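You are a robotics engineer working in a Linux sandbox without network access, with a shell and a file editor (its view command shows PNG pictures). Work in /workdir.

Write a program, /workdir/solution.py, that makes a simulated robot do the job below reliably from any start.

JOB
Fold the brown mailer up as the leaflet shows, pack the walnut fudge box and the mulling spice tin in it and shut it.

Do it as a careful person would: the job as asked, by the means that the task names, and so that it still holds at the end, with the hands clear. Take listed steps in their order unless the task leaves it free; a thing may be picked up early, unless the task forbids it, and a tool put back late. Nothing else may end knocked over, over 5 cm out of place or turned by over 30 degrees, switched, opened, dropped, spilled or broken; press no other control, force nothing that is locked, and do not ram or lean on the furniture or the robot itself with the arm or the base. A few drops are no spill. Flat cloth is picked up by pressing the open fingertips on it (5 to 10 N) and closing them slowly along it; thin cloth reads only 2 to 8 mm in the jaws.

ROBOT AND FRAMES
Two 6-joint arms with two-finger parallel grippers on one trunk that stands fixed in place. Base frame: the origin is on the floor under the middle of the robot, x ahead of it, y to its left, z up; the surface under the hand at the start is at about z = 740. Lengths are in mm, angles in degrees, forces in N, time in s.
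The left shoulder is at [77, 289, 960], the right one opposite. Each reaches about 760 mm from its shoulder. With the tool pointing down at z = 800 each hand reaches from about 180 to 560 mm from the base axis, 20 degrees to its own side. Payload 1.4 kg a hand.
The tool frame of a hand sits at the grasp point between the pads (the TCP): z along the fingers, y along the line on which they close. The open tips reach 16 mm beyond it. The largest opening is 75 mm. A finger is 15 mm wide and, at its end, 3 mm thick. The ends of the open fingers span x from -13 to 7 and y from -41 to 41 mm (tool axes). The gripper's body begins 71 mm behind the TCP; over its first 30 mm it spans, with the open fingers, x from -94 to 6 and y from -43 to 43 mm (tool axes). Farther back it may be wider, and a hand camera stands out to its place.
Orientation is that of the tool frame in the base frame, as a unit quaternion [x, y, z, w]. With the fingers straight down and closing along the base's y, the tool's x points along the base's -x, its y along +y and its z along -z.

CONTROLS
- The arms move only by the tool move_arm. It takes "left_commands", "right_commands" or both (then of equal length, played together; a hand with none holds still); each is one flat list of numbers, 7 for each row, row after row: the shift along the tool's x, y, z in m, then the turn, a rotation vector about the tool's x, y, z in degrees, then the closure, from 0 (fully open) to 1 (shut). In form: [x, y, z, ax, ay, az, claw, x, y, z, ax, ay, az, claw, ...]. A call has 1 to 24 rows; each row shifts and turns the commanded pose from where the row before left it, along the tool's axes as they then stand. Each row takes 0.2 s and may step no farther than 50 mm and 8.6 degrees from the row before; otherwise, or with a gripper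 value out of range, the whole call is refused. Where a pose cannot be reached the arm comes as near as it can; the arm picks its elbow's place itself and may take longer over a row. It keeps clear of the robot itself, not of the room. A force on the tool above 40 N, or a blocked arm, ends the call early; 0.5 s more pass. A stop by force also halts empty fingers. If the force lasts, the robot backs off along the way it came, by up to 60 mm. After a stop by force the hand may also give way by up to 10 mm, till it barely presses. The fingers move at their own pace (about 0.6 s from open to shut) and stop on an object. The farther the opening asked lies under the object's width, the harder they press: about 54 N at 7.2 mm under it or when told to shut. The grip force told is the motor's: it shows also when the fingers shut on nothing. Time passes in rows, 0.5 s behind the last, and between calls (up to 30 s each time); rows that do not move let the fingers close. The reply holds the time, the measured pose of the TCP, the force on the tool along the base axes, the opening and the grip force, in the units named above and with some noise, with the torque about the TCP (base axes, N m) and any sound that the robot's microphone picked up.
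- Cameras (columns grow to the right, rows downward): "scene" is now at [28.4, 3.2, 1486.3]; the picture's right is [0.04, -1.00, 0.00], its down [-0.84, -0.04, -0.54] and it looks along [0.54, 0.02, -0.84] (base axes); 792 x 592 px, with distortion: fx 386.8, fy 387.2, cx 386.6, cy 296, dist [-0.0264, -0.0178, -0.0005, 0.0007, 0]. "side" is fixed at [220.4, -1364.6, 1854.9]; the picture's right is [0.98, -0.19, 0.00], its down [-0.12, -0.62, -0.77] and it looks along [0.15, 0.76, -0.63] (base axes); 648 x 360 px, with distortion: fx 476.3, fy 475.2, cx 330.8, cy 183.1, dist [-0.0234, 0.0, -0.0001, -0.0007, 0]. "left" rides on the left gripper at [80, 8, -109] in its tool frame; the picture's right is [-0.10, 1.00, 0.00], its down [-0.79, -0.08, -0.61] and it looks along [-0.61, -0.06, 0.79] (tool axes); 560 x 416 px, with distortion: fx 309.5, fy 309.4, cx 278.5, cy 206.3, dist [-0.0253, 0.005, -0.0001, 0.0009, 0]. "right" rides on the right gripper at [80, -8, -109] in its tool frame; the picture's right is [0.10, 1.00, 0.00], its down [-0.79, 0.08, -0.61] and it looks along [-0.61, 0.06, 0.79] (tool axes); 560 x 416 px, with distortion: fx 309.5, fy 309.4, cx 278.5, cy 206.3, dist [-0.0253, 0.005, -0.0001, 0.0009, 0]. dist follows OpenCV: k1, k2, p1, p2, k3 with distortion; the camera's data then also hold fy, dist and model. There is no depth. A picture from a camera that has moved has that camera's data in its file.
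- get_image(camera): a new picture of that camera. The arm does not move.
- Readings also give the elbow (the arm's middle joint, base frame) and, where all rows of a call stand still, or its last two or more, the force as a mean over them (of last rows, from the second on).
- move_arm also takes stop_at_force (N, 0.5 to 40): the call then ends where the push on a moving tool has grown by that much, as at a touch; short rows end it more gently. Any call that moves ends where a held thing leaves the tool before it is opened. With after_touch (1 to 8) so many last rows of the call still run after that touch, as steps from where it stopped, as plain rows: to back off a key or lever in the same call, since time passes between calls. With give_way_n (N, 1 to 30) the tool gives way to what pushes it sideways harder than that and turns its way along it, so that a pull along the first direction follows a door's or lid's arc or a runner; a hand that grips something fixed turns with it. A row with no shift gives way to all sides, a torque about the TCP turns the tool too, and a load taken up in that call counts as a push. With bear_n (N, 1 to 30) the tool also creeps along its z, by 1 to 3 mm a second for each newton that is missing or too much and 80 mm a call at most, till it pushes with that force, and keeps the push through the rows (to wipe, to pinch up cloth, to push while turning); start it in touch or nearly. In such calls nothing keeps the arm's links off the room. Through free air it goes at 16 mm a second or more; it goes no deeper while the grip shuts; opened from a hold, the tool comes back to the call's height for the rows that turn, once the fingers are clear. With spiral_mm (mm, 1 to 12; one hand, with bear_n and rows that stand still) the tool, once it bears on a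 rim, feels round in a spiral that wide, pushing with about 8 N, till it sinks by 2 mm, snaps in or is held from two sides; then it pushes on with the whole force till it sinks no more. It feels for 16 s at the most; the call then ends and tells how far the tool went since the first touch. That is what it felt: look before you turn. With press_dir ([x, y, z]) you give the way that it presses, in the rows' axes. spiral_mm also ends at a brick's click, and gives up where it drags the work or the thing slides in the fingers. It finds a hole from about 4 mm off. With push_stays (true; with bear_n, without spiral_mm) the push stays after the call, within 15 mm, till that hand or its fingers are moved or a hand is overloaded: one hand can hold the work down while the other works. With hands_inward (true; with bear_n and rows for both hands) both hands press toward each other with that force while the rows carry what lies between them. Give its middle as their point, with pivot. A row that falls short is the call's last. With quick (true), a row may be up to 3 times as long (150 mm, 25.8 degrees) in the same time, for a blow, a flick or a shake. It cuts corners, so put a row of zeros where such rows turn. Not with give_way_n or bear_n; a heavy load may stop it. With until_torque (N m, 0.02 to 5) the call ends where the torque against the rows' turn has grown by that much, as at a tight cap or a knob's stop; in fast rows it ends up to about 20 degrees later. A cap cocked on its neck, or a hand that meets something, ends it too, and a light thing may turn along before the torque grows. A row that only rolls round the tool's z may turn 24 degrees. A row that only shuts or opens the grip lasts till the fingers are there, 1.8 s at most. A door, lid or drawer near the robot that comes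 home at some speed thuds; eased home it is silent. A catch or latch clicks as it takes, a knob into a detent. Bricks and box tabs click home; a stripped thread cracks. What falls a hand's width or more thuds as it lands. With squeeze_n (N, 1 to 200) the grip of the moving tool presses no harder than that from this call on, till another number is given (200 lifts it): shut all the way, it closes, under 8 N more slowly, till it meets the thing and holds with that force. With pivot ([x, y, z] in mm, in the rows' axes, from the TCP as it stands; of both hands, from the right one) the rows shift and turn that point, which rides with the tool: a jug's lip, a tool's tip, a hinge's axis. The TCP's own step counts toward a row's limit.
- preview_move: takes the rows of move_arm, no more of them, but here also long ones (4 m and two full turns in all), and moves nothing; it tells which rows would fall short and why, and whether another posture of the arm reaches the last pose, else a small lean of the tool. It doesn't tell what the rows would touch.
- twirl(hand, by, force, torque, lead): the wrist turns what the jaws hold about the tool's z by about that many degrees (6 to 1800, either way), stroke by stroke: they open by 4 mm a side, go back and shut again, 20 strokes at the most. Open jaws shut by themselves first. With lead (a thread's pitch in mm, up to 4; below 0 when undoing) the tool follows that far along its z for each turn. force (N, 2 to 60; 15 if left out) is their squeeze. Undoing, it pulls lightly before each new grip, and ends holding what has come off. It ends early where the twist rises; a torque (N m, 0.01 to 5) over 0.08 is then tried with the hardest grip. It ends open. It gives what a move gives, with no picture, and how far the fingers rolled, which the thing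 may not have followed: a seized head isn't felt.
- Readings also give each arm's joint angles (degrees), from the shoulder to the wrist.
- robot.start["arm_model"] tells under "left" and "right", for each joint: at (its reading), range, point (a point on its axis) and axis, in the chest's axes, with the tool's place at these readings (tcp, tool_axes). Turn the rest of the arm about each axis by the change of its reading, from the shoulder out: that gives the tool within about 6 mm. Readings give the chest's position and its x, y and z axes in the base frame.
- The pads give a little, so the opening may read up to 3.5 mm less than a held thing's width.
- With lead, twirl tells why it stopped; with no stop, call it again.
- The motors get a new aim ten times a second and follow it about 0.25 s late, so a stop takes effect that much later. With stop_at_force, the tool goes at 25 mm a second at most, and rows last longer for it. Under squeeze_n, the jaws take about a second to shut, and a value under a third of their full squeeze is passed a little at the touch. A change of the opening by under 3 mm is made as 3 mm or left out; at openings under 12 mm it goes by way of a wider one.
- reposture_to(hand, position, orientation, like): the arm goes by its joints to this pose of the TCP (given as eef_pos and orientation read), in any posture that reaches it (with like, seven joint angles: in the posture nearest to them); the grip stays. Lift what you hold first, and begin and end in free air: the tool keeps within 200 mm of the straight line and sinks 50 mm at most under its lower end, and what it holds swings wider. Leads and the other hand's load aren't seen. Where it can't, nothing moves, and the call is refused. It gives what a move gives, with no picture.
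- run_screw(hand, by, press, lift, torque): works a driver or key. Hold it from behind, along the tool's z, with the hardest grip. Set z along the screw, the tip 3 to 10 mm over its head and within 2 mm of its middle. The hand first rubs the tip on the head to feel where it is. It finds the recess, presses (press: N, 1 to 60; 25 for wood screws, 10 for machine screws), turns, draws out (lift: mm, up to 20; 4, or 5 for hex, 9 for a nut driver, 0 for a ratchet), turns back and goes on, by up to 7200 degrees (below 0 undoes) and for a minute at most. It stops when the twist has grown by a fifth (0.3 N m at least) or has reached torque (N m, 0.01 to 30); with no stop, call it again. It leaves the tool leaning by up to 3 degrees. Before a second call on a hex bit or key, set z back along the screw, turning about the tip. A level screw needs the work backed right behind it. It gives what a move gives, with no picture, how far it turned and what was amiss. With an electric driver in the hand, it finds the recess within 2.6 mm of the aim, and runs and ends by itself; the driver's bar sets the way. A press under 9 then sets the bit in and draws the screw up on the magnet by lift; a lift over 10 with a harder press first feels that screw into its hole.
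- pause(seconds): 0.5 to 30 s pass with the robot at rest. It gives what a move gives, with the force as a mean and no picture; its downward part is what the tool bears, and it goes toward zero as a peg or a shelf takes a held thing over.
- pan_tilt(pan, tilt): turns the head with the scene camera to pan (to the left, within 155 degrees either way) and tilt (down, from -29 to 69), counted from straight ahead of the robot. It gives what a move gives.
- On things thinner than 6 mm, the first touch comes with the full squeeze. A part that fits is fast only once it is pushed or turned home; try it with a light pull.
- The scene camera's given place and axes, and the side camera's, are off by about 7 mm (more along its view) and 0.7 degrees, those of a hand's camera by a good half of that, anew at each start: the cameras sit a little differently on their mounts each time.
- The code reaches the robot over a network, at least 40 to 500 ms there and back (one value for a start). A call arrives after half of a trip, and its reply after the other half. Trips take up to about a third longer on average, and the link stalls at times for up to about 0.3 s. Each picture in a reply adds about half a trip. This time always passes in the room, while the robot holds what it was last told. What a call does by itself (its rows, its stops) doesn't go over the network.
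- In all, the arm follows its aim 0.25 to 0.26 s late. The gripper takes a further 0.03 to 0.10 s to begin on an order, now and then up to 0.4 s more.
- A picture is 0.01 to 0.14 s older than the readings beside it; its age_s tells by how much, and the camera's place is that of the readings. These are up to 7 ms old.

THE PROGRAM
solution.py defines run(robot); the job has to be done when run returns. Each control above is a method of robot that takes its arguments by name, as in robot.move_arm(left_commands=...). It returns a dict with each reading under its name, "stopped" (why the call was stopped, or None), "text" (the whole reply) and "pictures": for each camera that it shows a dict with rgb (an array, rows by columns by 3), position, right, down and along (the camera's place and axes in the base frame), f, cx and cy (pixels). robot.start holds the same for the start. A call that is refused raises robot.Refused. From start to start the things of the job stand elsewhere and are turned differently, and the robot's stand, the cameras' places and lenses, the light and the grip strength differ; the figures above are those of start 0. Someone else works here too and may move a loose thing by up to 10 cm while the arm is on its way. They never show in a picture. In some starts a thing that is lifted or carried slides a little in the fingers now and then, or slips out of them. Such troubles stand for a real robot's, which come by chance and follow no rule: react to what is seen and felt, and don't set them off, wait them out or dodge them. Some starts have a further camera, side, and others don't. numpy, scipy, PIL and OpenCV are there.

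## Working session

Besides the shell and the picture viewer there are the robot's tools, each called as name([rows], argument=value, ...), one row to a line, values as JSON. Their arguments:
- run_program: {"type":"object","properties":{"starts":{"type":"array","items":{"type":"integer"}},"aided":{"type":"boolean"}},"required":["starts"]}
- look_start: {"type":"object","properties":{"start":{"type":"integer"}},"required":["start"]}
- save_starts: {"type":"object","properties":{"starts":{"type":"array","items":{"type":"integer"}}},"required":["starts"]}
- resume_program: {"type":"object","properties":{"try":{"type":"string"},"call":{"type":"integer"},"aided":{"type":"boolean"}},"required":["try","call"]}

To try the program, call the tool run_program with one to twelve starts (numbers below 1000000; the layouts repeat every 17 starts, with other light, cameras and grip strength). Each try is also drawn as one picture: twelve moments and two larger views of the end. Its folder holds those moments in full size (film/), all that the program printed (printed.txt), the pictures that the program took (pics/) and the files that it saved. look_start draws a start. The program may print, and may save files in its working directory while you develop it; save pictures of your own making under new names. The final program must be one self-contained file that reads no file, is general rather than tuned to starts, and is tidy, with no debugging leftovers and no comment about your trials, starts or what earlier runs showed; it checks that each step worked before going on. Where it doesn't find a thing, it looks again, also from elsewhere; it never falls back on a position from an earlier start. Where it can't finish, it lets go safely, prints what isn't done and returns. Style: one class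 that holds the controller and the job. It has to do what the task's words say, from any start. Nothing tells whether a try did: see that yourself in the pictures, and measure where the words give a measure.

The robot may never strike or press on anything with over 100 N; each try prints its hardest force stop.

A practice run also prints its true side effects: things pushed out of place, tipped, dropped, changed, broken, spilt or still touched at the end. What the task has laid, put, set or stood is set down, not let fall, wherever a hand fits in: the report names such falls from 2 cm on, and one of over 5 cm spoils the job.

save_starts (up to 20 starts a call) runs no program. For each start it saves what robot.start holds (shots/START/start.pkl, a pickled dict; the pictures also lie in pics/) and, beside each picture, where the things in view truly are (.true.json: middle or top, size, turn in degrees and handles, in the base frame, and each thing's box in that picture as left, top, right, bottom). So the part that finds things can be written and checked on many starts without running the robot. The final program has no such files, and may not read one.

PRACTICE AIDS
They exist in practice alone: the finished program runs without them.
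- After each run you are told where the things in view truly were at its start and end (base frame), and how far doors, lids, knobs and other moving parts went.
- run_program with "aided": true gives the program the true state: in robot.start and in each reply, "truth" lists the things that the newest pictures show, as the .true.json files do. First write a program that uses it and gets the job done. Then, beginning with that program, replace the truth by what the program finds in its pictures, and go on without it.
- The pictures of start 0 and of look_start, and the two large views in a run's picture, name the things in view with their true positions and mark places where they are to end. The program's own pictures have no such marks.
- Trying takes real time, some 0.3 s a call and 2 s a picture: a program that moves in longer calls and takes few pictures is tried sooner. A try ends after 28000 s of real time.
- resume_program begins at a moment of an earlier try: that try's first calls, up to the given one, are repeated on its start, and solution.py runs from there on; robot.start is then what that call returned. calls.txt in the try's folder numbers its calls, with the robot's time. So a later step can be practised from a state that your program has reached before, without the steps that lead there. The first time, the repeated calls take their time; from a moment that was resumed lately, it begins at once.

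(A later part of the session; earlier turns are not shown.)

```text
truly, at the start (base frame, mm): brown mailer middle [371.0, -37.0, 741.0], turned -75.0 degrees; walnut fudge box middle [422.0, 274.0, 750.0], turned -93.0 degrees; brown mailer inside top [375.0, -36.0, 743.0], turned -75.0 degrees; mulling spice tin middle [411.0, -343.0, 749.0], turned -93.0 degrees; brown mailer left front ear middle [254.0, 58.0, 741.0], turned to -0.0 degrees (shut 90.0, open 0.0); brown mailer left outer wall middle [338.0, 89.0, 741.0], turned to -0.0 degrees (shut 90.0, open 0.0); brown mailer left wall top middle [329.0, 123.0, 741.0], turned to 0.0 degrees (shut 90.0, open 0.0); brown mailer left inner wall middle [320.0, 156.0, 741.0], turned to 0.0 degrees (shut 90.0, open 0.0); brown mailer front wall middle [284.0, -60.0, 741.0], turned to 0.0 degrees (shut 90.0, open 0.0); brown mailer left back ear middle [426.0, 103.0, 741.0], turned to 0.0 degrees (shut 90.0, open 0.0); brown mailer back wall middle [458.0, -14.0, 741.0], turned to -0.0 degrees (shut 90.0, open 0.0); brown mailer left lid wing middle [517.0, 116.0, 741.0], turned to 0.0 degrees (shut 90.0, open 0.0); brown mailer right front ear middle [315.0, -177.0, 741.0], turned to -0.0 degrees (shut 90.0, open 0.0); brown mailer right outer wall middle [404.0, -163.0, 741.0], turned to -0.0 degrees (shut 90.0, open 0.0); brown mailer lid middle [544.0, 9.0, 741.0], turned to -0.0 degrees (shut 90.0, open 0.0); brown mailer right back ear middle [488.0, -131.0, 741.0], turned to 0.0 degrees (shut 90.0, open 0.0)
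truly, at the end (base frame, mm): brown mailer middle [401.0, -8.0, 741.0], turned -90.0 degrees; walnut fudge box middle [409.0, -6.0, 753.0], turned 90.0 degrees; brown mailer inside top [405.0, -8.0, 743.0], turned -90.0 degrees; mulling spice tin middle [410.0, -9.0, 772.0], turned -90.0 degrees; brown mailer left wall top middle [401.0, 87.0, 804.0], turned to 92.7 degrees (shut 90.0, open 0.0); brown mailer left front ear middle [368.0, 87.0, 772.0], turned to 89.5 degrees (shut 90.0, open 0.0); brown mailer left outer wall middle [401.0, 90.0, 773.0], turned to 89.6 degrees (shut 90.0, open 0.0); brown mailer right wall top middle [401.0, -103.0, 804.0], turned to 92.1 degrees (shut 90.0, open 0.0); brown mailer left inner wall middle [401.0, 83.0, 773.0], turned to 86.6 degrees (shut 90.0, open 0.0); brown mailer left lid wing middle [402.0, 77.0, 779.0], turned to 93.4 degrees (shut 90.0, open 0.0); brown mailer right front ear middle [368.0, -103.0, 772.0], turned to 89.5 degrees (shut 90.0, open 0.0); brown mailer right outer wall middle [401.0, -107.0, 773.0], turned to 89.6 degrees (shut 90.0, open 0.0); brown mailer left back ear middle [433.0, 87.0, 771.0], turned to 89.5 degrees (shut 90.0, open 0.0); brown mailer right inner wall middle [401.0, -100.0, 773.0], turned to 87.2 degrees (shut 90.0, open 0.0); brown mailer right lid wing middle [402.0, -93.0, 779.0], turned to 95.1 degrees (shut 90.0, open 0.0); teal t-shirt middle [606.0, -629.0, 774.0], its own corners (two of the hem, then the upper outer ends) [[606.0, -698.0, 742.0], [607.0, -641.0, 741.0], [700.0, -601.0, 741.0], [525.0, -688.0, 745.0]], the middle of its top edge [612.0, -538.0, 741.0], 21% lying open
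truly, parts that move: brown mailer left front ear turns from 90 (shut) to 0 (open) degrees: -0 at the start, -4.8 to 160.2 on the way, 89.5 at the end; brown mailer left outer wall turns from 90 (shut) to 0 (open) degrees: -0 at the start, -0.1 to 90.4 on the way, 89.6 at the end; brown mailer left wall top turns from 90 (shut) to 0 (open) degrees: 0 at the start, 0 to 99.4 on the way, 92.7 at the end; brown mailer left inner wall turns from 90 (shut) to 0 (open) degrees: 0 at the start, 0 to 111 on the way, 86.6 at the end; brown mailer front wall turns from 90 (shut) to 0 (open) degrees: 0 at the start, 0 to 130.1 on the way, 89.2 at the end; brown mailer left back ear turns from 90 (shut) to 0 (open) degrees: 0 at the start, -0.4 to 152.5 on the way, 89.5 at the end; brown mailer back wall turns from 90 (shut) to 0 (open) degrees: -0 at the start, -0 to 129.1 on the way, 91.2 at the end; brown mailer left lid wing turns from 90 (shut) to 0 (open) degrees: 0 at the start, -21 to 157.7 on the way, 93.4 at the end
raise the front wall: the right hand cannot reach its goal
lock the right side wall: the tabs do not click home
lock the right side wall: the tabs do not click home
The mailer is folded, packed and shut.

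start 137: the program ran to its end; ended at 997 s after 522 calls; force stops 0; side effects: none; picture: runs/088_start137/film.png
truly, at the start (base frame, mm): brown mailer middle [370.0, 121.0, 741.0], turned -83.0 degrees; walnut fudge box middle [399.0, 478.0, 750.0], turned -88.0 degrees; brown mailer inside top [374.0, 121.0, 743.0], turned -83.0 degrees; mulling spice tin middle [443.0, -190.0, 749.0], turned -102.0 degrees; brown mailer right front ear middle [297.0, -10.0, 741.0], turned to -0.0 degrees (shut 90.0, open 0.0); brown mailer right outer wall middle [387.0, -8.0, 741.0], turned to -0.0 degrees (shut 90.0, open 0.0); brown mailer right wall top middle [391.0, -43.0, 741.0], turned to 0.0 degrees (shut 90.0, open 0.0); brown mailer right inner wall middle [395.0, -77.0, 741.0], turned to 0.0 degrees (shut 90.0, open 0.0); brown mailer front wall middle [281.0, 110.0, 741.0], turned to 0.0 degrees (shut 90.0, open 0.0); brown mailer right back ear middle [474.0, 12.0, 741.0], turned to 0.0 degrees (shut 90.0, open 0.0); brown mailer back wall middle [460.0, 132.0, 741.0], turned to -0.0 degrees (shut 90.0, open 0.0); brown mailer left front ear middle [267.0, 230.0, 741.0], turned to -0.0 degrees (shut 90.0, open 0.0); brown mailer left inner wall middle [345.0, 319.0, 741.0], turned to 0.0 degrees (shut 90.0, open 0.0); brown mailer left outer wall middle [354.0, 250.0, 741.0], turned to -0.0 degrees (shut 90.0, open 0.0); brown mailer right lid wing middle [563.0, 34.0, 741.0], turned to 0.0 degrees (shut 90.0, open 0.0); brown mailer left wall top middle [350.0, 285.0, 741.0], turned to 0.0 degrees (shut 90.0, open 0.0)
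truly, at the end (base frame, mm): brown mailer middle [406.0, 3.0, 741.0], turned -90.0 degrees; walnut fudge box middle [418.0, 6.0, 753.0], turned 90.0 degrees; brown mailer inside top [410.0, 3.0, 743.0], turned -90.0 degrees; mulling spice tin middle [416.0, 3.0, 772.0], turned -90.0 degrees; teal t-shirt middle [606.0, -429.0, 774.0], its own corners (two of the hem, then the upper outer ends) [[607.0, -498.0, 742.0], [607.0, -441.0, 741.0], [700.0, -401.0, 741.0], [525.0, -488.0, 745.0]], the middle of its top edge [612.0, -338.0, 741.0], 21% lying open; brown mailer right wall top middle [407.0, -92.0, 804.0], turned to 93.6 degrees (shut 90.0, open 0.0); brown mailer right front ear middle [374.0, -92.0, 772.0], turned to 89.5 degrees (shut 90.0, open 0.0); brown mailer right outer wall middle [407.0, -95.0, 773.0], turned to 89.6 degrees (shut 90.0, open 0.0); brown mailer left wall top middle [405.0, 98.0, 804.0], turned to 92.9 degrees (shut 90.0, open 0.0); brown mailer right inner wall middle [407.0, -88.0, 773.0], turned to 85.7 degrees (shut 90.0, open 0.0); brown mailer right lid wing middle [407.0, -82.0, 779.0], turned to 93.7 degrees (shut 90.0, open 0.0); brown mailer left front ear middle [372.0, 98.0, 772.0], turned to 89.5 degrees (shut 90.0, open 0.0); brown mailer left outer wall middle [405.0, 102.0, 773.0], turned to 89.6 degrees (shut 90.0, open 0.0); brown mailer right back ear middle [439.0, -92.0, 771.0], turned to 89.5 degrees (shut 90.0, open 0.0); brown mailer left inner wall middle [405.0, 95.0, 773.0], turned to 86.5 degrees (shut 90.0, open 0.0); brown mailer left lid wing middle [406.0, 88.0, 779.0], turned to 94.6 degrees (shut 90.0, open 0.0)
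truly, parts that move: brown mailer right front ear turns from 90 (shut) to 0 (open) degrees: -0 at the start, -9 to 160 on the way, 89.5 at the end; brown mailer right outer wall turns from 90 (shut) to 0 (open) degrees: -0 at the start, -1.8 to 90.6 on the way, 89.6 at the end; brown mailer right wall top turns from 90 (shut) to 0 (open) degrees: 0 at the start, 0 to 94.8 on the way, 93.6 at the end; brown mailer right inner wall turns from 90 (shut) to 0 (open) degrees: 0 at the start, 0 to 111 on the way, 85.7 at the end; brown mailer front wall turns from 90 (shut) to 0 (open) degrees: 0 at the start, 0 to 140.6 on the way, 89.2 at the end; brown mailer right back ear turns from 90 (shut) to 0 (open) degrees: 0 at the start, -0.8 to 158.7 on the way, 89.5 at the end; brown mailer back wall turns from 90 (shut) to 0 (open) degrees: -0 at the start, -0 to 130.9 on the way, 91.2 at the end; brown mailer left front ear turns from 90 (shut) to 0 (open) degrees: -0 at the start, -12.1 to 157 on the way, 89.5 at the end
The mailer is folded, packed and shut.

start 138: the program ran to its end; ended at 989 s after 518 calls; force stops 0; side effects: none; picture: runs/088_start138/film.png
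truly, at the start (base frame, mm): brown mailer middle [407.0, 55.0, 741.0], turned -110.0 degrees; walnut fudge box middle [489.0, 379.0, 750.0], turned -78.0 degrees; brown mailer inside top [411.0, 54.0, 743.0], turned -110.0 degrees; mulling spice tin middle [482.0, -251.0, 749.0], turned -80.0 degrees; brown mailer right inner wall middle [338.0, -132.0, 741.0], turned to 0.0 degrees (shut 90.0, open 0.0); brown mailer right wall top middle [350.0, -99.0, 741.0], turned to 0.0 degrees (shut 90.0, open 0.0); brown mailer left inner wall middle [476.0, 242.0, 741.0], turned to 0.0 degrees (shut 90.0, open 0.0); brown mailer left front ear middle [365.0, 200.0, 741.0], turned to -0.0 degrees (shut 90.0, open 0.0); teal t-shirt middle [656.0, -529.0, 774.0], its own corners (two of the hem, then the upper outer ends) [[656.0, -598.0, 742.0], [657.0, -541.0, 741.0], [750.0, -501.0, 741.0], [575.0, -588.0, 745.0]], the middle of its top edge [662.0, -438.0, 741.0], 21% lying open; brown mailer right outer wall middle [362.0, -67.0, 741.0], turned to -0.0 degrees (shut 90.0, open 0.0); brown mailer right back ear middle [449.0, -89.0, 741.0], turned to 0.0 degrees (shut 90.0, open 0.0); brown mailer left wall top middle [464.0, 210.0, 741.0], turned to 0.0 degrees (shut 90.0, open 0.0)
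truly, at the end (base frame, mm): brown mailer middle [387.0, -8.0, 741.0], turned -90.0 degrees; walnut fudge box middle [398.0, -7.0, 753.0], turned -88.0 degrees; brown mailer inside top [391.0, -8.0, 743.0], turned -90.0 degrees; mulling spice tin middle [398.0, -9.0, 772.0], turned 90.0 degrees; brown mailer left wall top middle [387.0, 88.0, 805.0], turned to 89.5 degrees (shut 90.0, open 0.0); brown mailer right wall top middle [388.0, -103.0, 804.0], turned to 93.7 degrees (shut 90.0, open 0.0); brown mailer left front ear middle [354.0, 87.0, 772.0], turned to 89.5 degrees (shut 90.0, open 0.0); brown mailer right front ear middle [355.0, -103.0, 772.0], turned to 89.5 degrees (shut 90.0, open 0.0); brown mailer left outer wall middle [387.0, 91.0, 773.0], turned to 89.6 degrees (shut 90.0, open 0.0); brown mailer right outer wall middle [388.0, -106.0, 773.0], turned to 89.6 degrees (shut 90.0, open 0.0); brown mailer left inner wall middle [387.0, 84.0, 774.0], turned to 89.9 degrees (shut 90.0, open 0.0); brown mailer right inner wall middle [388.0, -99.0, 773.0], turned to 85.6 degrees (shut 90.0, open 0.0); brown mailer left lid wing middle [387.0, 77.0, 779.0], turned to 95.0 degrees (shut 90.0, open 0.0); brown mailer right lid wing middle [389.0, -92.0, 779.0], turned to 95.1 degrees (shut 90.0, open 0.0); brown mailer left back ear middle [419.0, 88.0, 771.0], turned to 89.5 degrees (shut 90.0, open 0.0); brown mailer right back ear middle [420.0, -102.0, 771.0], turned to 89.5 degrees (shut 90.0, open 0.0)
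truly, parts that move: brown mailer right inner wall turns from 90 (shut) to 0 (open) degrees: 0 at the start, 0 to 109.1 on the way, 85.6 at the end; brown mailer right wall top turns from 90 (shut) to 0 (open) degrees: 0 at the start, 0 to 94.8 on the way, 93.7 at the end; brown mailer left inner wall turns from 90 (shut) to 0 (open) degrees: 0 at the start, 0 to 101.8 on the way, 89.9 at the end; brown mailer left front ear turns from 90 (shut) to 0 (open) degrees: -0 at the start, -10.1 to 158.4 on the way, 89.5 at the end; brown mailer right outer wall turns from 90 (shut) to 0 (open) degrees: -0 at the start, -1.2 to 90.5 on the way, 89.6 at the end; brown mailer right back ear turns from 90 (shut) to 0 (open) degrees: 0 at the start, -1.5 to 153 on the way, 89.5 at the end; brown mailer left wall top turns from 90 (shut) to 0 (open) degrees: 0 at the start, 0 to 99.2 on the way, 89.5 at the end; brown mailer left outer wall turns from 90 (shut) to 0 (open) degrees: -0 at the start, -1.5 to 90.4 on the way, 89.6 at the end
The mailer is folded, packed and shut.

start 139: the program ran to its end; ended at 973 s after 556 calls; force stops 0; side effects: none; picture: runs/088_start139/film.png
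truly, at the start (base frame, mm): brown mailer middle [419.0, -17.0, 741.0], turned -72.0 degrees; walnut fudge box middle [482.0, 275.0, 750.0], turned -78.0 degrees; brown mailer inside top [423.0, -16.0, 743.0], turned -72.0 degrees; mulling spice tin middle [489.0, -351.0, 749.0], turned -96.0 degrees; brown mailer left front ear middle [296.0, 70.0, 741.0], turned to -0.0 degrees (shut 90.0, open 0.0); brown mailer left wall top middle [367.0, 140.0, 741.0], turned to 0.0 degrees (shut 90.0, open 0.0); brown mailer left outer wall middle [378.0, 107.0, 741.0], turned to -0.0 degrees (shut 90.0, open 0.0); brown mailer left inner wall middle [357.0, 172.0, 741.0], turned to 0.0 degrees (shut 90.0, open 0.0); brown mailer right front ear middle [372.0, -160.0, 741.0], turned to -0.0 degrees (shut 90.0, open 0.0); brown mailer front wall middle [333.0, -45.0, 741.0], turned to 0.0 degrees (shut 90.0, open 0.0); brown mailer left back ear middle [466.0, 126.0, 741.0], turned to 0.0 degrees (shut 90.0, open 0.0); brown mailer right outer wall middle [460.0, -140.0, 741.0], turned to -0.0 degrees (shut 90.0, open 0.0); brown mailer right wall top middle [471.0, -173.0, 741.0], turned to 0.0 degrees (shut 90.0, open 0.0); brown mailer right inner wall middle [481.0, -206.0, 741.0], turned to 0.0 degrees (shut 90.0, open 0.0); brown mailer back wall middle [505.0, 11.0, 741.0], turned to -0.0 degrees (shut 90.0, open 0.0); brown mailer right back ear middle [542.0, -104.0, 741.0], turned to 0.0 degrees (shut 90.0, open 0.0)
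truly, at the end (base frame, mm): brown mailer middle [398.0, 1.0, 741.0], turned -90.0 degrees; walnut fudge box middle [408.0, 0.0, 753.0], turned -90.0 degrees; brown mailer inside top [402.0, 1.0, 743.0], turned -90.0 degrees; mulling spice tin middle [409.0, 0.0, 772.0], turned -91.0 degrees; brown mailer right wall top middle [398.0, -95.0, 804.0], turned to 93.7 degrees (shut 90.0, open 0.0); brown mailer right front ear middle [365.0, -94.0, 772.0], turned to 89.5 degrees (shut 90.0, open 0.0); brown mailer left wall top middle [398.0, 96.0, 804.0], turned to 92.8 degrees (shut 90.0, open 0.0); brown mailer left front ear middle [365.0, 96.0, 772.0], turned to 89.5 degrees (shut 90.0, open 0.0); brown mailer right outer wall middle [398.0, -98.0, 773.0], turned to 89.6 degrees (shut 90.0, open 0.0); brown mailer left outer wall middle [398.0, 99.0, 773.0], turned to 89.6 degrees (shut 90.0, open 0.0); brown mailer right inner wall middle [398.0, -91.0, 773.0], turned to 85.6 degrees (shut 90.0, open 0.0); brown mailer right lid wing middle [398.0, -85.0, 779.0], turned to 94.4 degrees (shut 90.0, open 0.0); brown mailer left inner wall middle [398.0, 92.0, 773.0], turned to 86.6 degrees (shut 90.0, open 0.0); brown mailer left lid wing middle [398.0, 86.0, 779.0], turned to 95.0 degrees (shut 90.0, open 0.0); brown mailer right back ear middle [430.0, -95.0, 771.0], turned to 89.5 degrees (shut 90.0, open 0.0); brown mailer left back ear middle [430.0, 96.0, 771.0], turned to 89.5 degrees (shut 90.0, open 0.0)
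truly, parts that move: brown mailer left front ear turns from 90 (shut) to 0 (open) degrees: -0 at the start, -13.6 to 160 on the way, 89.5 at the end; brown mailer left wall top turns from 90 (shut) to 0 (open) degrees: 0 at the start, 0 to 99.3 on the way, 92.8 at the end; brown mailer left outer wall turns from 90 (shut) to 0 (open) degrees: -0 at the start, -0.7 to 90.4 on the way, 89.6 at the end; brown mailer left inner wall turns from 90 (shut) to 0 (open) degrees: 0 at the start, 0 to 105.2 on the way, 86.6 at the end; brown mailer right front ear turns from 90 (shut) to 0 (open) degrees: -0 at the start, -7 to 158.4 on the way, 89.5 at the end; brown mailer front wall turns from 90 (shut) to 0 (open) degrees: 0 at the start, 0 to 139.7 on the way, 89.2 at the end; brown mailer left back ear turns from 90 (shut) to 0 (open) degrees: 0 at the start, -6.5 to 155.2 on the way, 89.5 at the end; brown mailer right outer wall turns from 90 (shut) to 0 (open) degrees: -0 at the start, -4.5 to 90.6 on the way, 89.6 at the end
clear the way: the walnut fudge box is not in the jaws
The mailer is folded, packed and shut.

start 140: the program ran to its end; ended at 989 s after 534 calls; force stops 0; side effects: none; picture: runs/088_start140/film.png
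truly, at the start (base frame, mm): brown mailer middle [272.0, -24.0, 741.0], turned -107.0 degrees; walnut fudge box middle [328.0, 281.0, 750.0], turned -102.0 degrees; brown mailer inside top [276.0, -25.0, 743.0], turned -107.0 degrees; mulling spice tin middle [344.0, -349.0, 749.0], turned -73.0 degrees; brown mailer left front ear middle [221.0, 118.0, 741.0], turned to -0.0 degrees (shut 90.0, open 0.0); brown mailer left outer wall middle [309.0, 101.0, 741.0], turned to -0.0 degrees (shut 90.0, open 0.0); brown mailer left wall top middle [319.0, 134.0, 741.0], turned to 0.0 degrees (shut 90.0, open 0.0); brown mailer right back ear middle [324.0, -165.0, 741.0], turned to 0.0 degrees (shut 90.0, open 0.0); brown mailer front wall middle [186.0, 2.0, 741.0], turned to 0.0 degrees (shut 90.0, open 0.0); brown mailer right outer wall middle [236.0, -148.0, 741.0], turned to -0.0 degrees (shut 90.0, open 0.0); brown mailer left inner wall middle [329.0, 167.0, 741.0], turned to 0.0 degrees (shut 90.0, open 0.0); brown mailer right wall top middle [226.0, -182.0, 741.0], turned to 0.0 degrees (shut 90.0, open 0.0); brown mailer left back ear middle [392.0, 67.0, 741.0], turned to 0.0 degrees (shut 90.0, open 0.0); brown mailer right inner wall middle [216.0, -215.0, 741.0], turned to 0.0 degrees (shut 90.0, open 0.0); brown mailer right lid wing middle [414.0, -181.0, 741.0], turned to 0.0 degrees (shut 90.0, open 0.0); brown mailer back wall middle [359.0, -49.0, 741.0], turned to -0.0 degrees (shut 90.0, open 0.0)
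truly, at the end (base frame, mm): brown mailer middle [398.0, 0.0, 741.0], turned -89.0 degrees; walnut fudge box middle [407.0, 2.0, 753.0], turned 91.0 degrees; brown mailer inside top [402.0, 0.0, 743.0], turned -89.0 degrees; mulling spice tin middle [407.0, -3.0, 772.0], turned 90.0 degrees; teal t-shirt middle [506.0, -629.0, 774.0], its own corners (two of the hem, then the upper outer ends) [[506.0, -698.0, 742.0], [507.0, -641.0, 741.0], [600.0, -601.0, 741.0], [425.0, -688.0, 745.0]], the middle of its top edge [512.0, -538.0, 741.0], 21% lying open; brown mailer right wall top middle [400.0, -95.0, 804.0], turned to 91.4 degrees (shut 90.0, open 0.0); brown mailer left wall top middle [397.0, 96.0, 804.0], turned to 92.8 degrees (shut 90.0, open 0.0); brown mailer right front ear middle [367.0, -95.0, 772.0], turned to 89.5 degrees (shut 90.0, open 0.0); brown mailer left front ear middle [364.0, 95.0, 772.0], turned to 89.5 degrees (shut 90.0, open 0.0); brown mailer left outer wall middle [397.0, 99.0, 773.0], turned to 89.6 degrees (shut 90.0, open 0.0); brown mailer right outer wall middle [400.0, -98.0, 773.0], turned to 89.6 degrees (shut 90.0, open 0.0); brown mailer right inner wall middle [400.0, -91.0, 773.0], turned to 87.9 degrees (shut 90.0, open 0.0); brown mailer left inner wall middle [397.0, 92.0, 773.0], turned to 86.5 degrees (shut 90.0, open 0.0); brown mailer right lid wing middle [400.0, -86.0, 779.0], turned to 91.8 degrees (shut 90.0, open 0.0); brown mailer left lid wing middle [398.0, 86.0, 779.0], turned to 94.1 degrees (shut 90.0, open 0.0); brown mailer left back ear middle [429.0, 96.0, 771.0], turned to 89.5 degrees (shut 90.0, open 0.0)
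truly, parts that move: brown mailer left front ear turns from 90 (shut) to 0 (open) degrees: -0 at the start, -13.5 to 161.7 on the way, 89.5 at the end; brown mailer left outer wall turns from 90 (shut) to 0 (open) degrees: -0 at the start, -0.5 to 90.4 on the way, 89.6 at the end; brown mailer left wall top turns from 90 (shut) to 0 (open) degrees: 0 at the start, 0 to 99.3 on the way, 92.8 at the end; brown mailer right back ear turns from 90 (shut) to 0 (open) degrees: 0 at the start, -2.9 to 153.5 on the way, 89.5 at the end; brown mailer front wall turns from 90 (shut) to 0 (open) degrees: 0 at the start, 0 to 140.1 on the way, 89.2 at the end; brown mailer right outer wall turns from 90 (shut) to 0 (open) degrees: -0 at the start, -0 to 90.5 on the way, 89.6 at the end; brown mailer left inner wall turns from 90 (shut) to 0 (open) degrees: 0 at the start, 0 to 110.1 on the way, 86.5 at the end; brown mailer right wall top turns from 90 (shut) to 0 (open) degrees: 0 at the start, 0 to 92.8 on the way, 91.4 at the end
The mailer is folded, packed and shut.

start 141: the program ran to its end; ended at 1066 s after 522 calls; force stops 0; side effects: none; picture: runs/088_start141/film.png
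truly, at the start (base frame, mm): brown mailer middle [413.0, -81.0, 741.0], turned -98.0 degrees; walnut fudge box middle [437.0, 274.0, 750.0], turned -103.0 degrees; brown mailer inside top [416.0, -82.0, 743.0], turned -98.0 degrees; mulling spice tin middle [479.0, -360.0, 749.0], turned -97.0 degrees; brown mailer left front ear middle [341.0, 51.0, 741.0], turned to -0.0 degrees (shut 90.0, open 0.0); brown mailer left wall top middle [435.0, 82.0, 741.0], turned to 0.0 degrees (shut 90.0, open 0.0); brown mailer left outer wall middle [430.0, 48.0, 741.0], turned to -0.0 degrees (shut 90.0, open 0.0); brown mailer left inner wall middle [439.0, 116.0, 741.0], turned to 0.0 degrees (shut 90.0, open 0.0); brown mailer front wall middle [323.0, -69.0, 741.0], turned to 0.0 degrees (shut 90.0, open 0.0); brown mailer left back ear middle [517.0, 27.0, 741.0], turned to 0.0 degrees (shut 90.0, open 0.0); brown mailer back wall middle [502.0, -93.0, 741.0], turned to -0.0 degrees (shut 90.0, open 0.0); brown mailer right front ear middle [308.0, -189.0, 741.0], turned to -0.0 degrees (shut 90.0, open 0.0); brown mailer right inner wall middle [386.0, -279.0, 741.0], turned to 0.0 degrees (shut 90.0, open 0.0); brown mailer left lid wing middle [606.0, 4.0, 741.0], turned to 0.0 degrees (shut 90.0, open 0.0); brown mailer right outer wall middle [395.0, -210.0, 741.0], turned to -0.0 degrees (shut 90.0, open 0.0); brown mailer right wall top middle [390.0, -245.0, 741.0], turned to 0.0 degrees (shut 90.0, open 0.0)
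truly, at the end (base frame, mm): brown mailer middle [400.0, 1.0, 741.0], turned -89.0 degrees; walnut fudge box middle [411.0, 3.0, 753.0], turned 91.0 degrees; brown mailer inside top [404.0, 1.0, 743.0], turned -89.0 degrees; mulling spice tin middle [409.0, 0.0, 772.0], turned -89.0 degrees; brown mailer right wall top middle [402.0, -94.0, 805.0], turned to 89.0 degrees (shut 90.0, open 0.0); brown mailer right front ear middle [368.0, -95.0, 772.0], turned to 89.5 degrees (shut 90.0, open 0.0); brown mailer right outer wall middle [402.0, -97.0, 773.0], turned to 89.6 degrees (shut 90.0, open 0.0); brown mailer left wall top middle [398.0, 96.0, 804.0], turned to 92.8 degrees (shut 90.0, open 0.0); brown mailer right inner wall middle [401.0, -90.0, 774.0], turned to 90.4 degrees (shut 90.0, open 0.0); brown mailer right lid wing middle [402.0, -85.0, 779.0], turned to 91.6 degrees (shut 90.0, open 0.0); brown mailer left front ear middle [365.0, 96.0, 772.0], turned to 89.5 degrees (shut 90.0, open 0.0); brown mailer left outer wall middle [398.0, 100.0, 773.0], turned to 89.6 degrees (shut 90.0, open 0.0); brown mailer left inner wall middle [398.0, 93.0, 773.0], turned to 86.6 degrees (shut 90.0, open 0.0); brown mailer left lid wing middle [399.0, 86.0, 779.0], turned to 95.0 degrees (shut 90.0, open 0.0); brown mailer left back ear middle [430.0, 97.0, 771.0], turned to 89.5 degrees (shut 90.0, open 0.0)
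truly, parts that move: brown mailer left front ear turns from 90 (shut) to 0 (open) degrees: -0 at the start, -13 to 156.8 on the way, 89.5 at the end; brown mailer left wall top turns from 90 (shut) to 0 (open) degrees: 0 at the start, 0 to 99 on the way, 92.8 at the end; brown mailer left outer wall turns from 90 (shut) to 0 (open) degrees: -0 at the start, -0 to 90.4 on the way, 89.6 at the end; brown mailer left inner wall turns from 90 (shut) to 0 (open) degrees: 0 at the start, 0 to 111.1 on the way, 86.6 at the end; brown mailer front wall turns from 90 (shut) to 0 (open) degrees: 0 at the start, 0 to 140.3 on the way, 89.2 at the end; brown mailer left back ear turns from 90 (shut) to 0 (open) degrees: 0 at the start, -5.4 to 157.2 on the way, 89.5 at the end; brown mailer back wall turns from 90 (shut) to 0 (open) degrees: -0 at the start, -0 to 131 on the way, 91.2 at the end; brown mailer right front ear turns from 90 (shut) to 0 (open) degrees: -0 at the start, -8.3 to 157.1 on the way, 89.5 at the end
The mailer is folded, packed and shut.

start 142: the program ran to its end; ended at 1215 s after 621 calls; force stops 0; side effects: none; picture: runs/088_start142/film.png
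truly, at the start (base frame, mm): brown mailer middle [427.0, 8.0, 741.0], turned -85.0 degrees; walnut fudge box middle [492.0, 307.0, 750.0], turned -92.0 degrees; brown mailer inside top [431.0, 9.0, 743.0], turned -85.0 degrees; mulling spice tin middle [454.0, -302.0, 749.0], turned -99.0 degrees; brown mailer left inner wall middle [411.0, 207.0, 741.0], turned to 0.0 degrees (shut 90.0, open 0.0); brown mailer left wall top middle [414.0, 173.0, 741.0], turned to 0.0 degrees (shut 90.0, open 0.0); brown mailer right inner wall middle [443.0, -190.0, 741.0], turned to 0.0 degrees (shut 90.0, open 0.0); brown mailer left front ear middle [329.0, 122.0, 741.0], turned to -0.0 degrees (shut 90.0, open 0.0); brown mailer right front ear middle [348.0, -120.0, 741.0], turned to -0.0 degrees (shut 90.0, open 0.0); brown mailer right wall top middle [440.0, -156.0, 741.0], turned to 0.0 degrees (shut 90.0, open 0.0); brown mailer left outer wall middle [417.0, 138.0, 741.0], turned to -0.0 degrees (shut 90.0, open 0.0)
truly, at the end (base frame, mm): brown mailer middle [394.0, -1.0, 741.0], turned -89.0 degrees; walnut fudge box middle [404.0, 1.0, 753.0], turned -87.0 degrees; brown mailer inside top [398.0, -1.0, 743.0], turned -89.0 degrees; mulling spice tin middle [406.0, -2.0, 772.0], turned -89.0 degrees; brown mailer left wall top middle [392.0, 94.0, 804.0], turned to 92.8 degrees (shut 90.0, open 0.0); brown mailer right wall top middle [396.0, -96.0, 804.0], turned to 91.9 degrees (shut 90.0, open 0.0); brown mailer left front ear middle [359.0, 93.0, 772.0], turned to 89.5 degrees (shut 90.0, open 0.0); brown mailer right front ear middle [363.0, -97.0, 772.0], turned to 89.5 degrees (shut 90.0, open 0.0); brown mailer left outer wall middle [392.0, 98.0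, 773.0], turned to 89.6 degrees (shut 90.0, open 0.0); brown mailer right outer wall middle [396.0, -99.0, 773.0], turned to 89.6 degrees (shut 90.0, open 0.0); brown mailer left inner wall middle [392.0, 90.0, 773.0], turned to 86.6 degrees (shut 90.0, open 0.0); brown mailer right inner wall middle [396.0, -92.0, 773.0], turned to 87.5 degrees (shut 90.0, open 0.0); brown mailer left lid wing middle [393.0, 83.0, 779.0], turned to 97.5 degrees (shut 90.0, open 0.0); brown mailer right lid wing middle [397.0, -87.0, 779.0], turned to 92.2 degrees (shut 90.0, open 0.0); brown mailer left back ear middle [424.0, 95.0, 771.0], turned to 89.5 degrees (shut 90.0, open 0.0); brown mailer right back ear middle [428.0, -95.0, 771.0], turned to 89.5 degrees (shut 90.0, open 0.0)
truly, parts that move: brown mailer left inner wall turns from 90 (shut) to 0 (open) degrees: 0 at the start, 0 to 104.9 on the way, 86.6 at the end; brown mailer left wall top turns from 90 (shut) to 0 (open) degrees: 0 at the start, 0 to 99.5 on the way, 92.8 at the end; brown mailer right inner wall turns from 90 (shut) to 0 (open) degrees: 0 at the start, 0 to 108.5 on the way, 87.5 at the end; brown mailer left front ear turns from 90 (shut) to 0 (open) degrees: -0 at the start, -11.2 to 159.5 on the way, 89.5 at the end; brown mailer right front ear turns from 90 (shut) to 0 (open) degrees: -0 at the start, -9.1 to 159.9 on the way, 89.5 at the end; brown mailer right wall top turns from 90 (shut) to 0 (open) degrees: 0 at the start, 0 to 92.7 on the way, 91.9 at the end; brown mailer left outer wall turns from 90 (shut) to 0 (open) degrees: -0 at the start, -0.1 to 90.4 on the way, 89.6 at the end; brown mailer right outer wall turns from 90 (shut) to 0 (open) degrees: -0 at the start, -2.4 to 90.5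 on the way, 89.6 at the end
pack the mulling spice tin: the mulling spice tin is not where it was
The mailer is folded, packed and shut.
```

```bash
cd /workdir; cp solution.py tmp/solution_088.py
cat src/6_sides.py; ls runs/088_start131/pics | grep png | tail -62 | tr '\n' ' '; echo; ls runs/088_start133/pics | grep png | tail -12 | tr '\n' ' '
```

```text
    def clamp_key(self, hand, width=0., back=0., force=0.):
        """The waypoint with the front wall between the jaws."""
        lean, height = (52, 42) if all(map(self.stands, NAME)) else (35, 22)
        tilt = ry(min(self.folds['front', 0] + 1, 89) - 90)
        point = [-59, 45, CARD / 2] + tilt @ [0, 0, height + back]
        return Key(self.spot(hand, point, tilt @ rx(-lean) @ rz(-90) @ DOWN), width, (0, 0, force))

    def steady(self, hand, goal=None):
        """Take the front wall in the jaws, slide the mailer to where the other arm works best, and hold it down."""
        self.approach({hand: [self.clamp_key(hand, 34, 110), self.clamp_key(hand, 34, 55)]})
        self.move({hand: self.clamp_key(hand, 34)}, 15)
        self.settle([hand])
        self.move({hand: [self.clamp_key(hand, 20, .3), self.clamp_key(hand, 10)]}, squeeze_n=30)
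        self.hold([hand], 2, 0)
        goal = self.home if goal is None else goal
        if apart(self.box, goal) > 14:
            start, self.box = self.clamp_key(hand).pose, goal
            self.move({hand: [raised(start, 2), raised(self.clamp_key(hand).pose, 2)]}, 12)
            self.settle([hand])
        self.move({hand: self.clamp_key(hand, force=10)})
        self.refit()

    def let_go(self, hand):
        self.move({hand: self.key[hand].pose})
        self.hold([hand], 2, 35)
        clear = raised(self.key[hand].pose, 70)
        self.move({hand: [clear, pose([0, 130 * hand, 30]) @ clear]}, 25)

    def ear_key(self, hand, wall, angle, gap=0., push=0.):
        """The waypoint with the shut fingers against an ear's outside, low down and near its end."""
        end, folds = (1 if wall == 'back' else -1), {wall: self.folds[wall, 0], wall + ' ear': angle}
        frame = panel_frames({(wall, 0): folds[wall], (wall + ' ear', LEFT): angle})[wall + ' ear', LEFT]
        low, high = place(frame, [(end * 59, 134, 0), (end * 119, 134, 0)])
        point = low + (high - low) * max(.2, (20 - low[2]) / (high - low)[2])
        swing = np.interp(angle, [0, 140], [15, 35] if end > 0 else [12, 15])
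        axes = rz(swing) @ rx(-52) @ rz(30 - swing if end > 0 else np.interp(angle, [0, 90], [-15, 5])) @ DOWN
        return self.against(hand, wall + ' ear', folds, point, axes, -frame[:3, 2], gap, push * (1 + angle / 75))

    def fold_ear(self, hand, wall):
        """Sweep an ear round well past square, so that it stays in."""
        start = self.ear_key(hand, wall, 0, 10)
        outside = start._replace(pose=self.box @ pose([0, 45 * hand, 25]) @ inverse(self.box) @ start.pose)
        self.travel({hand: [outside._replace(pose=raised(outside.pose, 60)), outside]})
        self.move({hand: [start] + [self.ear_key(hand, wall, angle, push=1) for angle in range(10, 151, 10)]}, 11)
        self.dbg('ear', [hand])
        self.robot.pause(seconds=2)
        loose = [self.ear_key(hand, wall, angle, (150 - angle) / 10) for angle in range(135, 59, -15)]
        self.move({hand: loose + [self.box @ pose([0, 50 * hand, 45]) @ inverse(self.box) @ loose[-1].pose]}, 18)
        self.dbg('loose', [hand])

    def fold_ears(self, hand):
        self.steady(-hand)
        for wall in 'back', 'front':
            if self.folds[wall + ' ear', hand] < 70:
                self.fold_ear(hand, wall)
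        self.park([hand])
        self.let_go(-hand)

    def ears_in(self, side):
        ears = [(wall + ' ear', side) for wall in ('back', 'front')]
        self.survey(*([{ear: angle} for angle in (88, 0, 25, 50)] for ear in ears))
        return all(self.folds[ear] > 70 for ear in ears)

    def under_key(self, hand, angle, radius, gap=0., push=0.):
        """The waypoint with the shut fingers against the outside of the side panels, standing straight at the angle."""
        point = np.array([-10, 98.2, CARD / 2]) + rx(angle) @ [0, radius, 0]
        return self.against(hand, 'inner', dict(outer=angle), point, ry(-15) @ rx(-48) @ DOWN, rx(angle) @ [0, 0, -1],
                            gap, push)

    def fork_key(self, hand, u, v, z, lean, pitch, width, force=(0, 0, 0)):
        """The waypoint with the inner fingertip at a point, and the other finger outside the side wall."""
        goal = self.spot(hand, [u, v, z], rx(-lean) @ ry(-pitch) @ DOWN, [3, -width / 2, 16])
        return Key(goal, width, self.box[:3, :3] @ (np.array(force) * [1, hand, 1]))

    def raise_side(self, hand):
        """Tip the mailer to get the fingers under a side's panels, and stand those upright."""
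        axes, held = ry(-15) @ rx(-48) @ DOWN, self.key[-hand]
        edge = self.box @ pose([0, -227 * hand, 0])
        tilt = edge @ pose([0, 0, 1], rx(4.5 * hand)) @ inverse(edge)
        self.travel({hand: [Key(self.spot(hand, [-10, 250, 80], axes), 0), self.spot(hand, [-10, 245, 20], axes)]})
        self.move({-hand: [held.pose, tilt @ held.pose], hand: self.spot(hand, [-10, 240, 11], axes)}, 5)
        self.settle([hand])
        self.dbg('tilt')
        self.move({hand: self.spot(hand, [-10, 210, 9], axes)}, 10)
        self.move({-hand: [held.pose, held]}, 5)
        self.dbg('under')
        stages = (20, 108), (35, 108), (50, 104), (65, 95), (80, 88), (88, 85)
        self.move({hand: [self.under_key(hand, angle, radius, push=1.5) for angle, radius in stages]}, 12)
        self.dbg('side', [hand])

    def bend_side(self, hand):
        """Bend the inner wall over with one finger, while the other keeps the outer wall upright.

        A side that has been bent before and has sprung open is caught between the open fingers instead."""
        stages = [(0, 58, 84, 45, 32, 59), (0, 55, 71, 38, 35, 57), (0, 56, 60, 32, 35, 53)]
        if self.folds['top', hand] + self.folds['inner', hand] < 50:
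            self.raise_side(hand)
            stages = [(-5, 88, 97, 48, 20, 25), (0, 68.5, 98, 48, 28, 47), *stages]
        else:
            self.travel({hand: [self.fork_key(hand, 0, 175, z, 55, 25, OPEN) for z in (160, 95)]})
            self.move({hand: [self.fork_key(hand, 0, v, z, 55, 25, OPEN)
                              for v, z in ((140, 73), (107, 73), (90, 92))]}, 10)
            stages = [(0, 63, 95, 50, 28, 72), *stages]
        self.move({hand: [self.fork_key(hand, *stage) for stage in stages]}, 7, squeeze_n=200)
        self.dbg('bent', [hand])

    def straddle_key(self, hand, z, width, force=0):
        """The waypoint with a side wall between the jaws, and the gripper's body over its top."""
        return Key(self.spot(hand, [25, 94.5, z], ry(-48) @ DOWN), width, (0, 0, force))

    def catch_side(self, hand):
        """Take a side wall that stands without being locked between the jaws, before it can spring open."""
        self.approach({hand: [self.straddle_key(hand, z, 50) for z in (130, 100)]})
        self.move({hand: [self.straddle_key(hand, 36, 50), self.straddle_key(hand, 30, 20)]}, 10, squeeze_n=200)
        self.dbg('caught', [hand])

    def lock_side(self, hand):
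        """Roll the inner wall down, squeeze its tabs to their slots, and press them home with the gripper's body.

        The finger rises as it pushes, so that the tabs ride over the floor instead of jamming on it."""
        fork, straddle = partial(self.fork_key, hand), partial(self.straddle_key, hand)
        if not self.stands(hand):
            self.move({hand: [fork(5, 58, 48, 25, 38, 46), fork(15, 63, 28, 9, 44, 39)]}, 6)
        for rise in 3, 6, 6, 9:
            self.move({hand: [fork(17, 65, 24, 6, 45, 37), fork(20, 70, 18, 2, 46, 32)]}, 6, squeeze_n=200)
            self.dbg('low', [hand])
            self.move({hand: [fork(21, 73, 20 + rise, 2, 46, 29), fork(22, 80, 23 + rise, 3, 47, 22),
                              straddle(27 + rise, 17)]}, 3)
            self.dbg('risen', [hand])
            self.hold([hand], 5, 0)
            self.dbg('shut', [hand])
            if self.opening(hand) < 13:
                self.hold([hand], 2, 0, squeeze_n=7)
            if self.opening(hand) < 13 and self.squeeze(hand) < 20:
                for z, force in (18, 6), (15.5, 11), (14, 15), (12, 18):
                    self.move({hand: straddle(z, 0, force)}, 2)
                    self.dbg('pressed', [hand])
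                    if self.felt(hand)[2] > (20 if 'click' in self.heard else 28):
                        break
                self.move({hand: straddle(17, 16)}, 3, squeeze_n=200)
            if 'click' in self.heard:
                self.move({hand: [straddle(20, 40), straddle(24, 44)]}, 4, squeeze_n=200)
                self.move({hand: straddle(100, 44)}, 20)
                self.dbg('off', [hand])
                return
        raise Stuck('the tabs do not click home')

    def seat_tops(self):
        """Press the tops of the side walls flat, after locking anew any that has sprung open.

        They are so narrow that a fingertip may miss them, so each is pressed at two places across it."""
        def keys(v, *stages):
            return {hand: [Key(self.spot(hand, [-15, v, z], rx(-15) @ ry(-28) @ DOWN), 0, (0, 0, force))
                           for z, force in stages] for hand in NAME}

        for hand in set(NAME) - self.clicked:
            self.attempt(f'lock the {NAME[hand]} side wall', partial(self.fold_side, hand),
                         partial(self.side_locked, hand))
        self.approach(keys(95, (130, 0), (80, 0)))
        for v in 95, 92.5:
            self.move(keys(v, (73, 0)))
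            self.settle(NAME)
            self.move(keys(v, (68, 0), (65, 14)), 3)
            self.dbg('seated')
            self.move(keys(v, (70, 0), (78, 0)), 12)
        self.move(keys(92.5, (120, 0)), 12)

    def ear_clamp(self, hand, wall, width=0., back=0., force=0.):
        """The waypoint with a back ear between the jaws, with the back wall at the given angle."""
        axes = ry(48 - min(wall, 90)) @ DOWN
        point = np.array([59, 95, CARD / 2]) + ry(-wall) @ [20, 0, 34] - axes[:, 2] * back
        return Key(self.spot(hand, point, axes, TIP + [2, 0, 0]), width, (0, 0, force))

    def prop_back(self, hand):
        """Take a back ear in the jaws, and hold the back wall upright by it."""
        wall = self.folds['back', 0]
        self.travel({hand: [self.ear_clamp(hand, wall, 35, 90), self.ear_clamp(hand, wall, 35, 50)]})
        self.move({hand: self.ear_clamp(hand, wall, 35)}, 15)
        self.settle([hand])
        self.hold([hand], 3, 0)
        self.dbg('clamped', [hand])
        self.move({hand: [self.ear_clamp(hand, angle, force=force)
                          for angle, force in zip(np.linspace(wall, 95, 5)[1:], (4, 7, 9, 10))]}, 3)
        self.dbg('propped', [hand])
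        self.move({hand: self.ear_clamp(hand, 85, force=3)}, 2)
        self.dbg('eased', [hand])

    def unprop(self, hand):
        self.move({hand: self.ear_clamp(hand, 90)})
        self.hold([hand], 2, 30)
        self.move({hand: raised(self.key[hand].pose, 80)}, 20)

    def fold_side(self, hand):
        """Stand a side wall up and lock it; till one is locked, the other hand has to keep the back wall upright."""
        self.heard = ''
        if self.stands(hand):
            self.catch_side(hand)
            self.steady(-hand, self.box)
        else:
            self.steady(-hand)
            self.bend_side(hand)
        if -hand not in self.clicked:
            self.let_go(-hand)
            self.prop_back(-hand)
            self.lock_side(hand)
            self.unprop(-hand)
        else:
            self.lock_side(hand)
            self.let_go(-hand)

    def stands(self, side):
        return self.folds['outer', side] > 80

    def side_locked(self, side):
        """Whether a side wall stands, and its tabs have been heard to click home."""
        loose = {} if self.stands(-side) else {('front', 0): 85, ('back', 0): 68}
        self.survey([{**side_folds(side, 90, 90, 90), ('front', 0): 89, ('back', 0): 89}]
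                    + [{**side_folds(side, *angles), **loose} for angles in SPRUNG])
        if not self.stands(side):
            self.clicked.discard(side)
        elif 'click' in self.heard:
            self.clicked.add(side)
        self.heard = ''
        return side in self.clicked
040_left.png 044_left.png 047_left.png 051_left.png 071_scene.png 075_right.png 078_right.png 082_right.png 085_right.png 089_right.png 092_right.png 096_right.png 101_right.png 104_right.png 108_right.png 111_right.png 115_right.png 134_scene.png 135_scene.png 136_scene.png 137_scene.png 140_right.png 155_scene.png 156_scene.png 157_scene.png 161_scene.png 170_scene.png 174_scene.png 186_scene.png 201_scene.png 205_scene.png 219_scene.png 223_scene.png 235_scene.png 254_scene.png 257_scene.png 265_scene.png 284_scene.png 287_scene.png 293_scene.png 313_scene.png 316_scene.png 322_scene.png 359_scene.png 362_scene.png 368_scene.png 426_scene.png 429_scene.png 437_scene.png 495_scene.png 498_scene.png 504_scene.png 562_scene.png 565_scene.png 571_scene.png 627_scene.png 630_scene.png 638_scene.png 695_scene.png 698_scene.png 704_scene.png 761_scene.png 
538_scene.png 544_scene.png 558_scene.png 561_scene.png 585_scene.png 588_left.png 593_scene.png 607_scene.png 610_left.png 615_scene.png 629_scene.png 632_left.png 
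```

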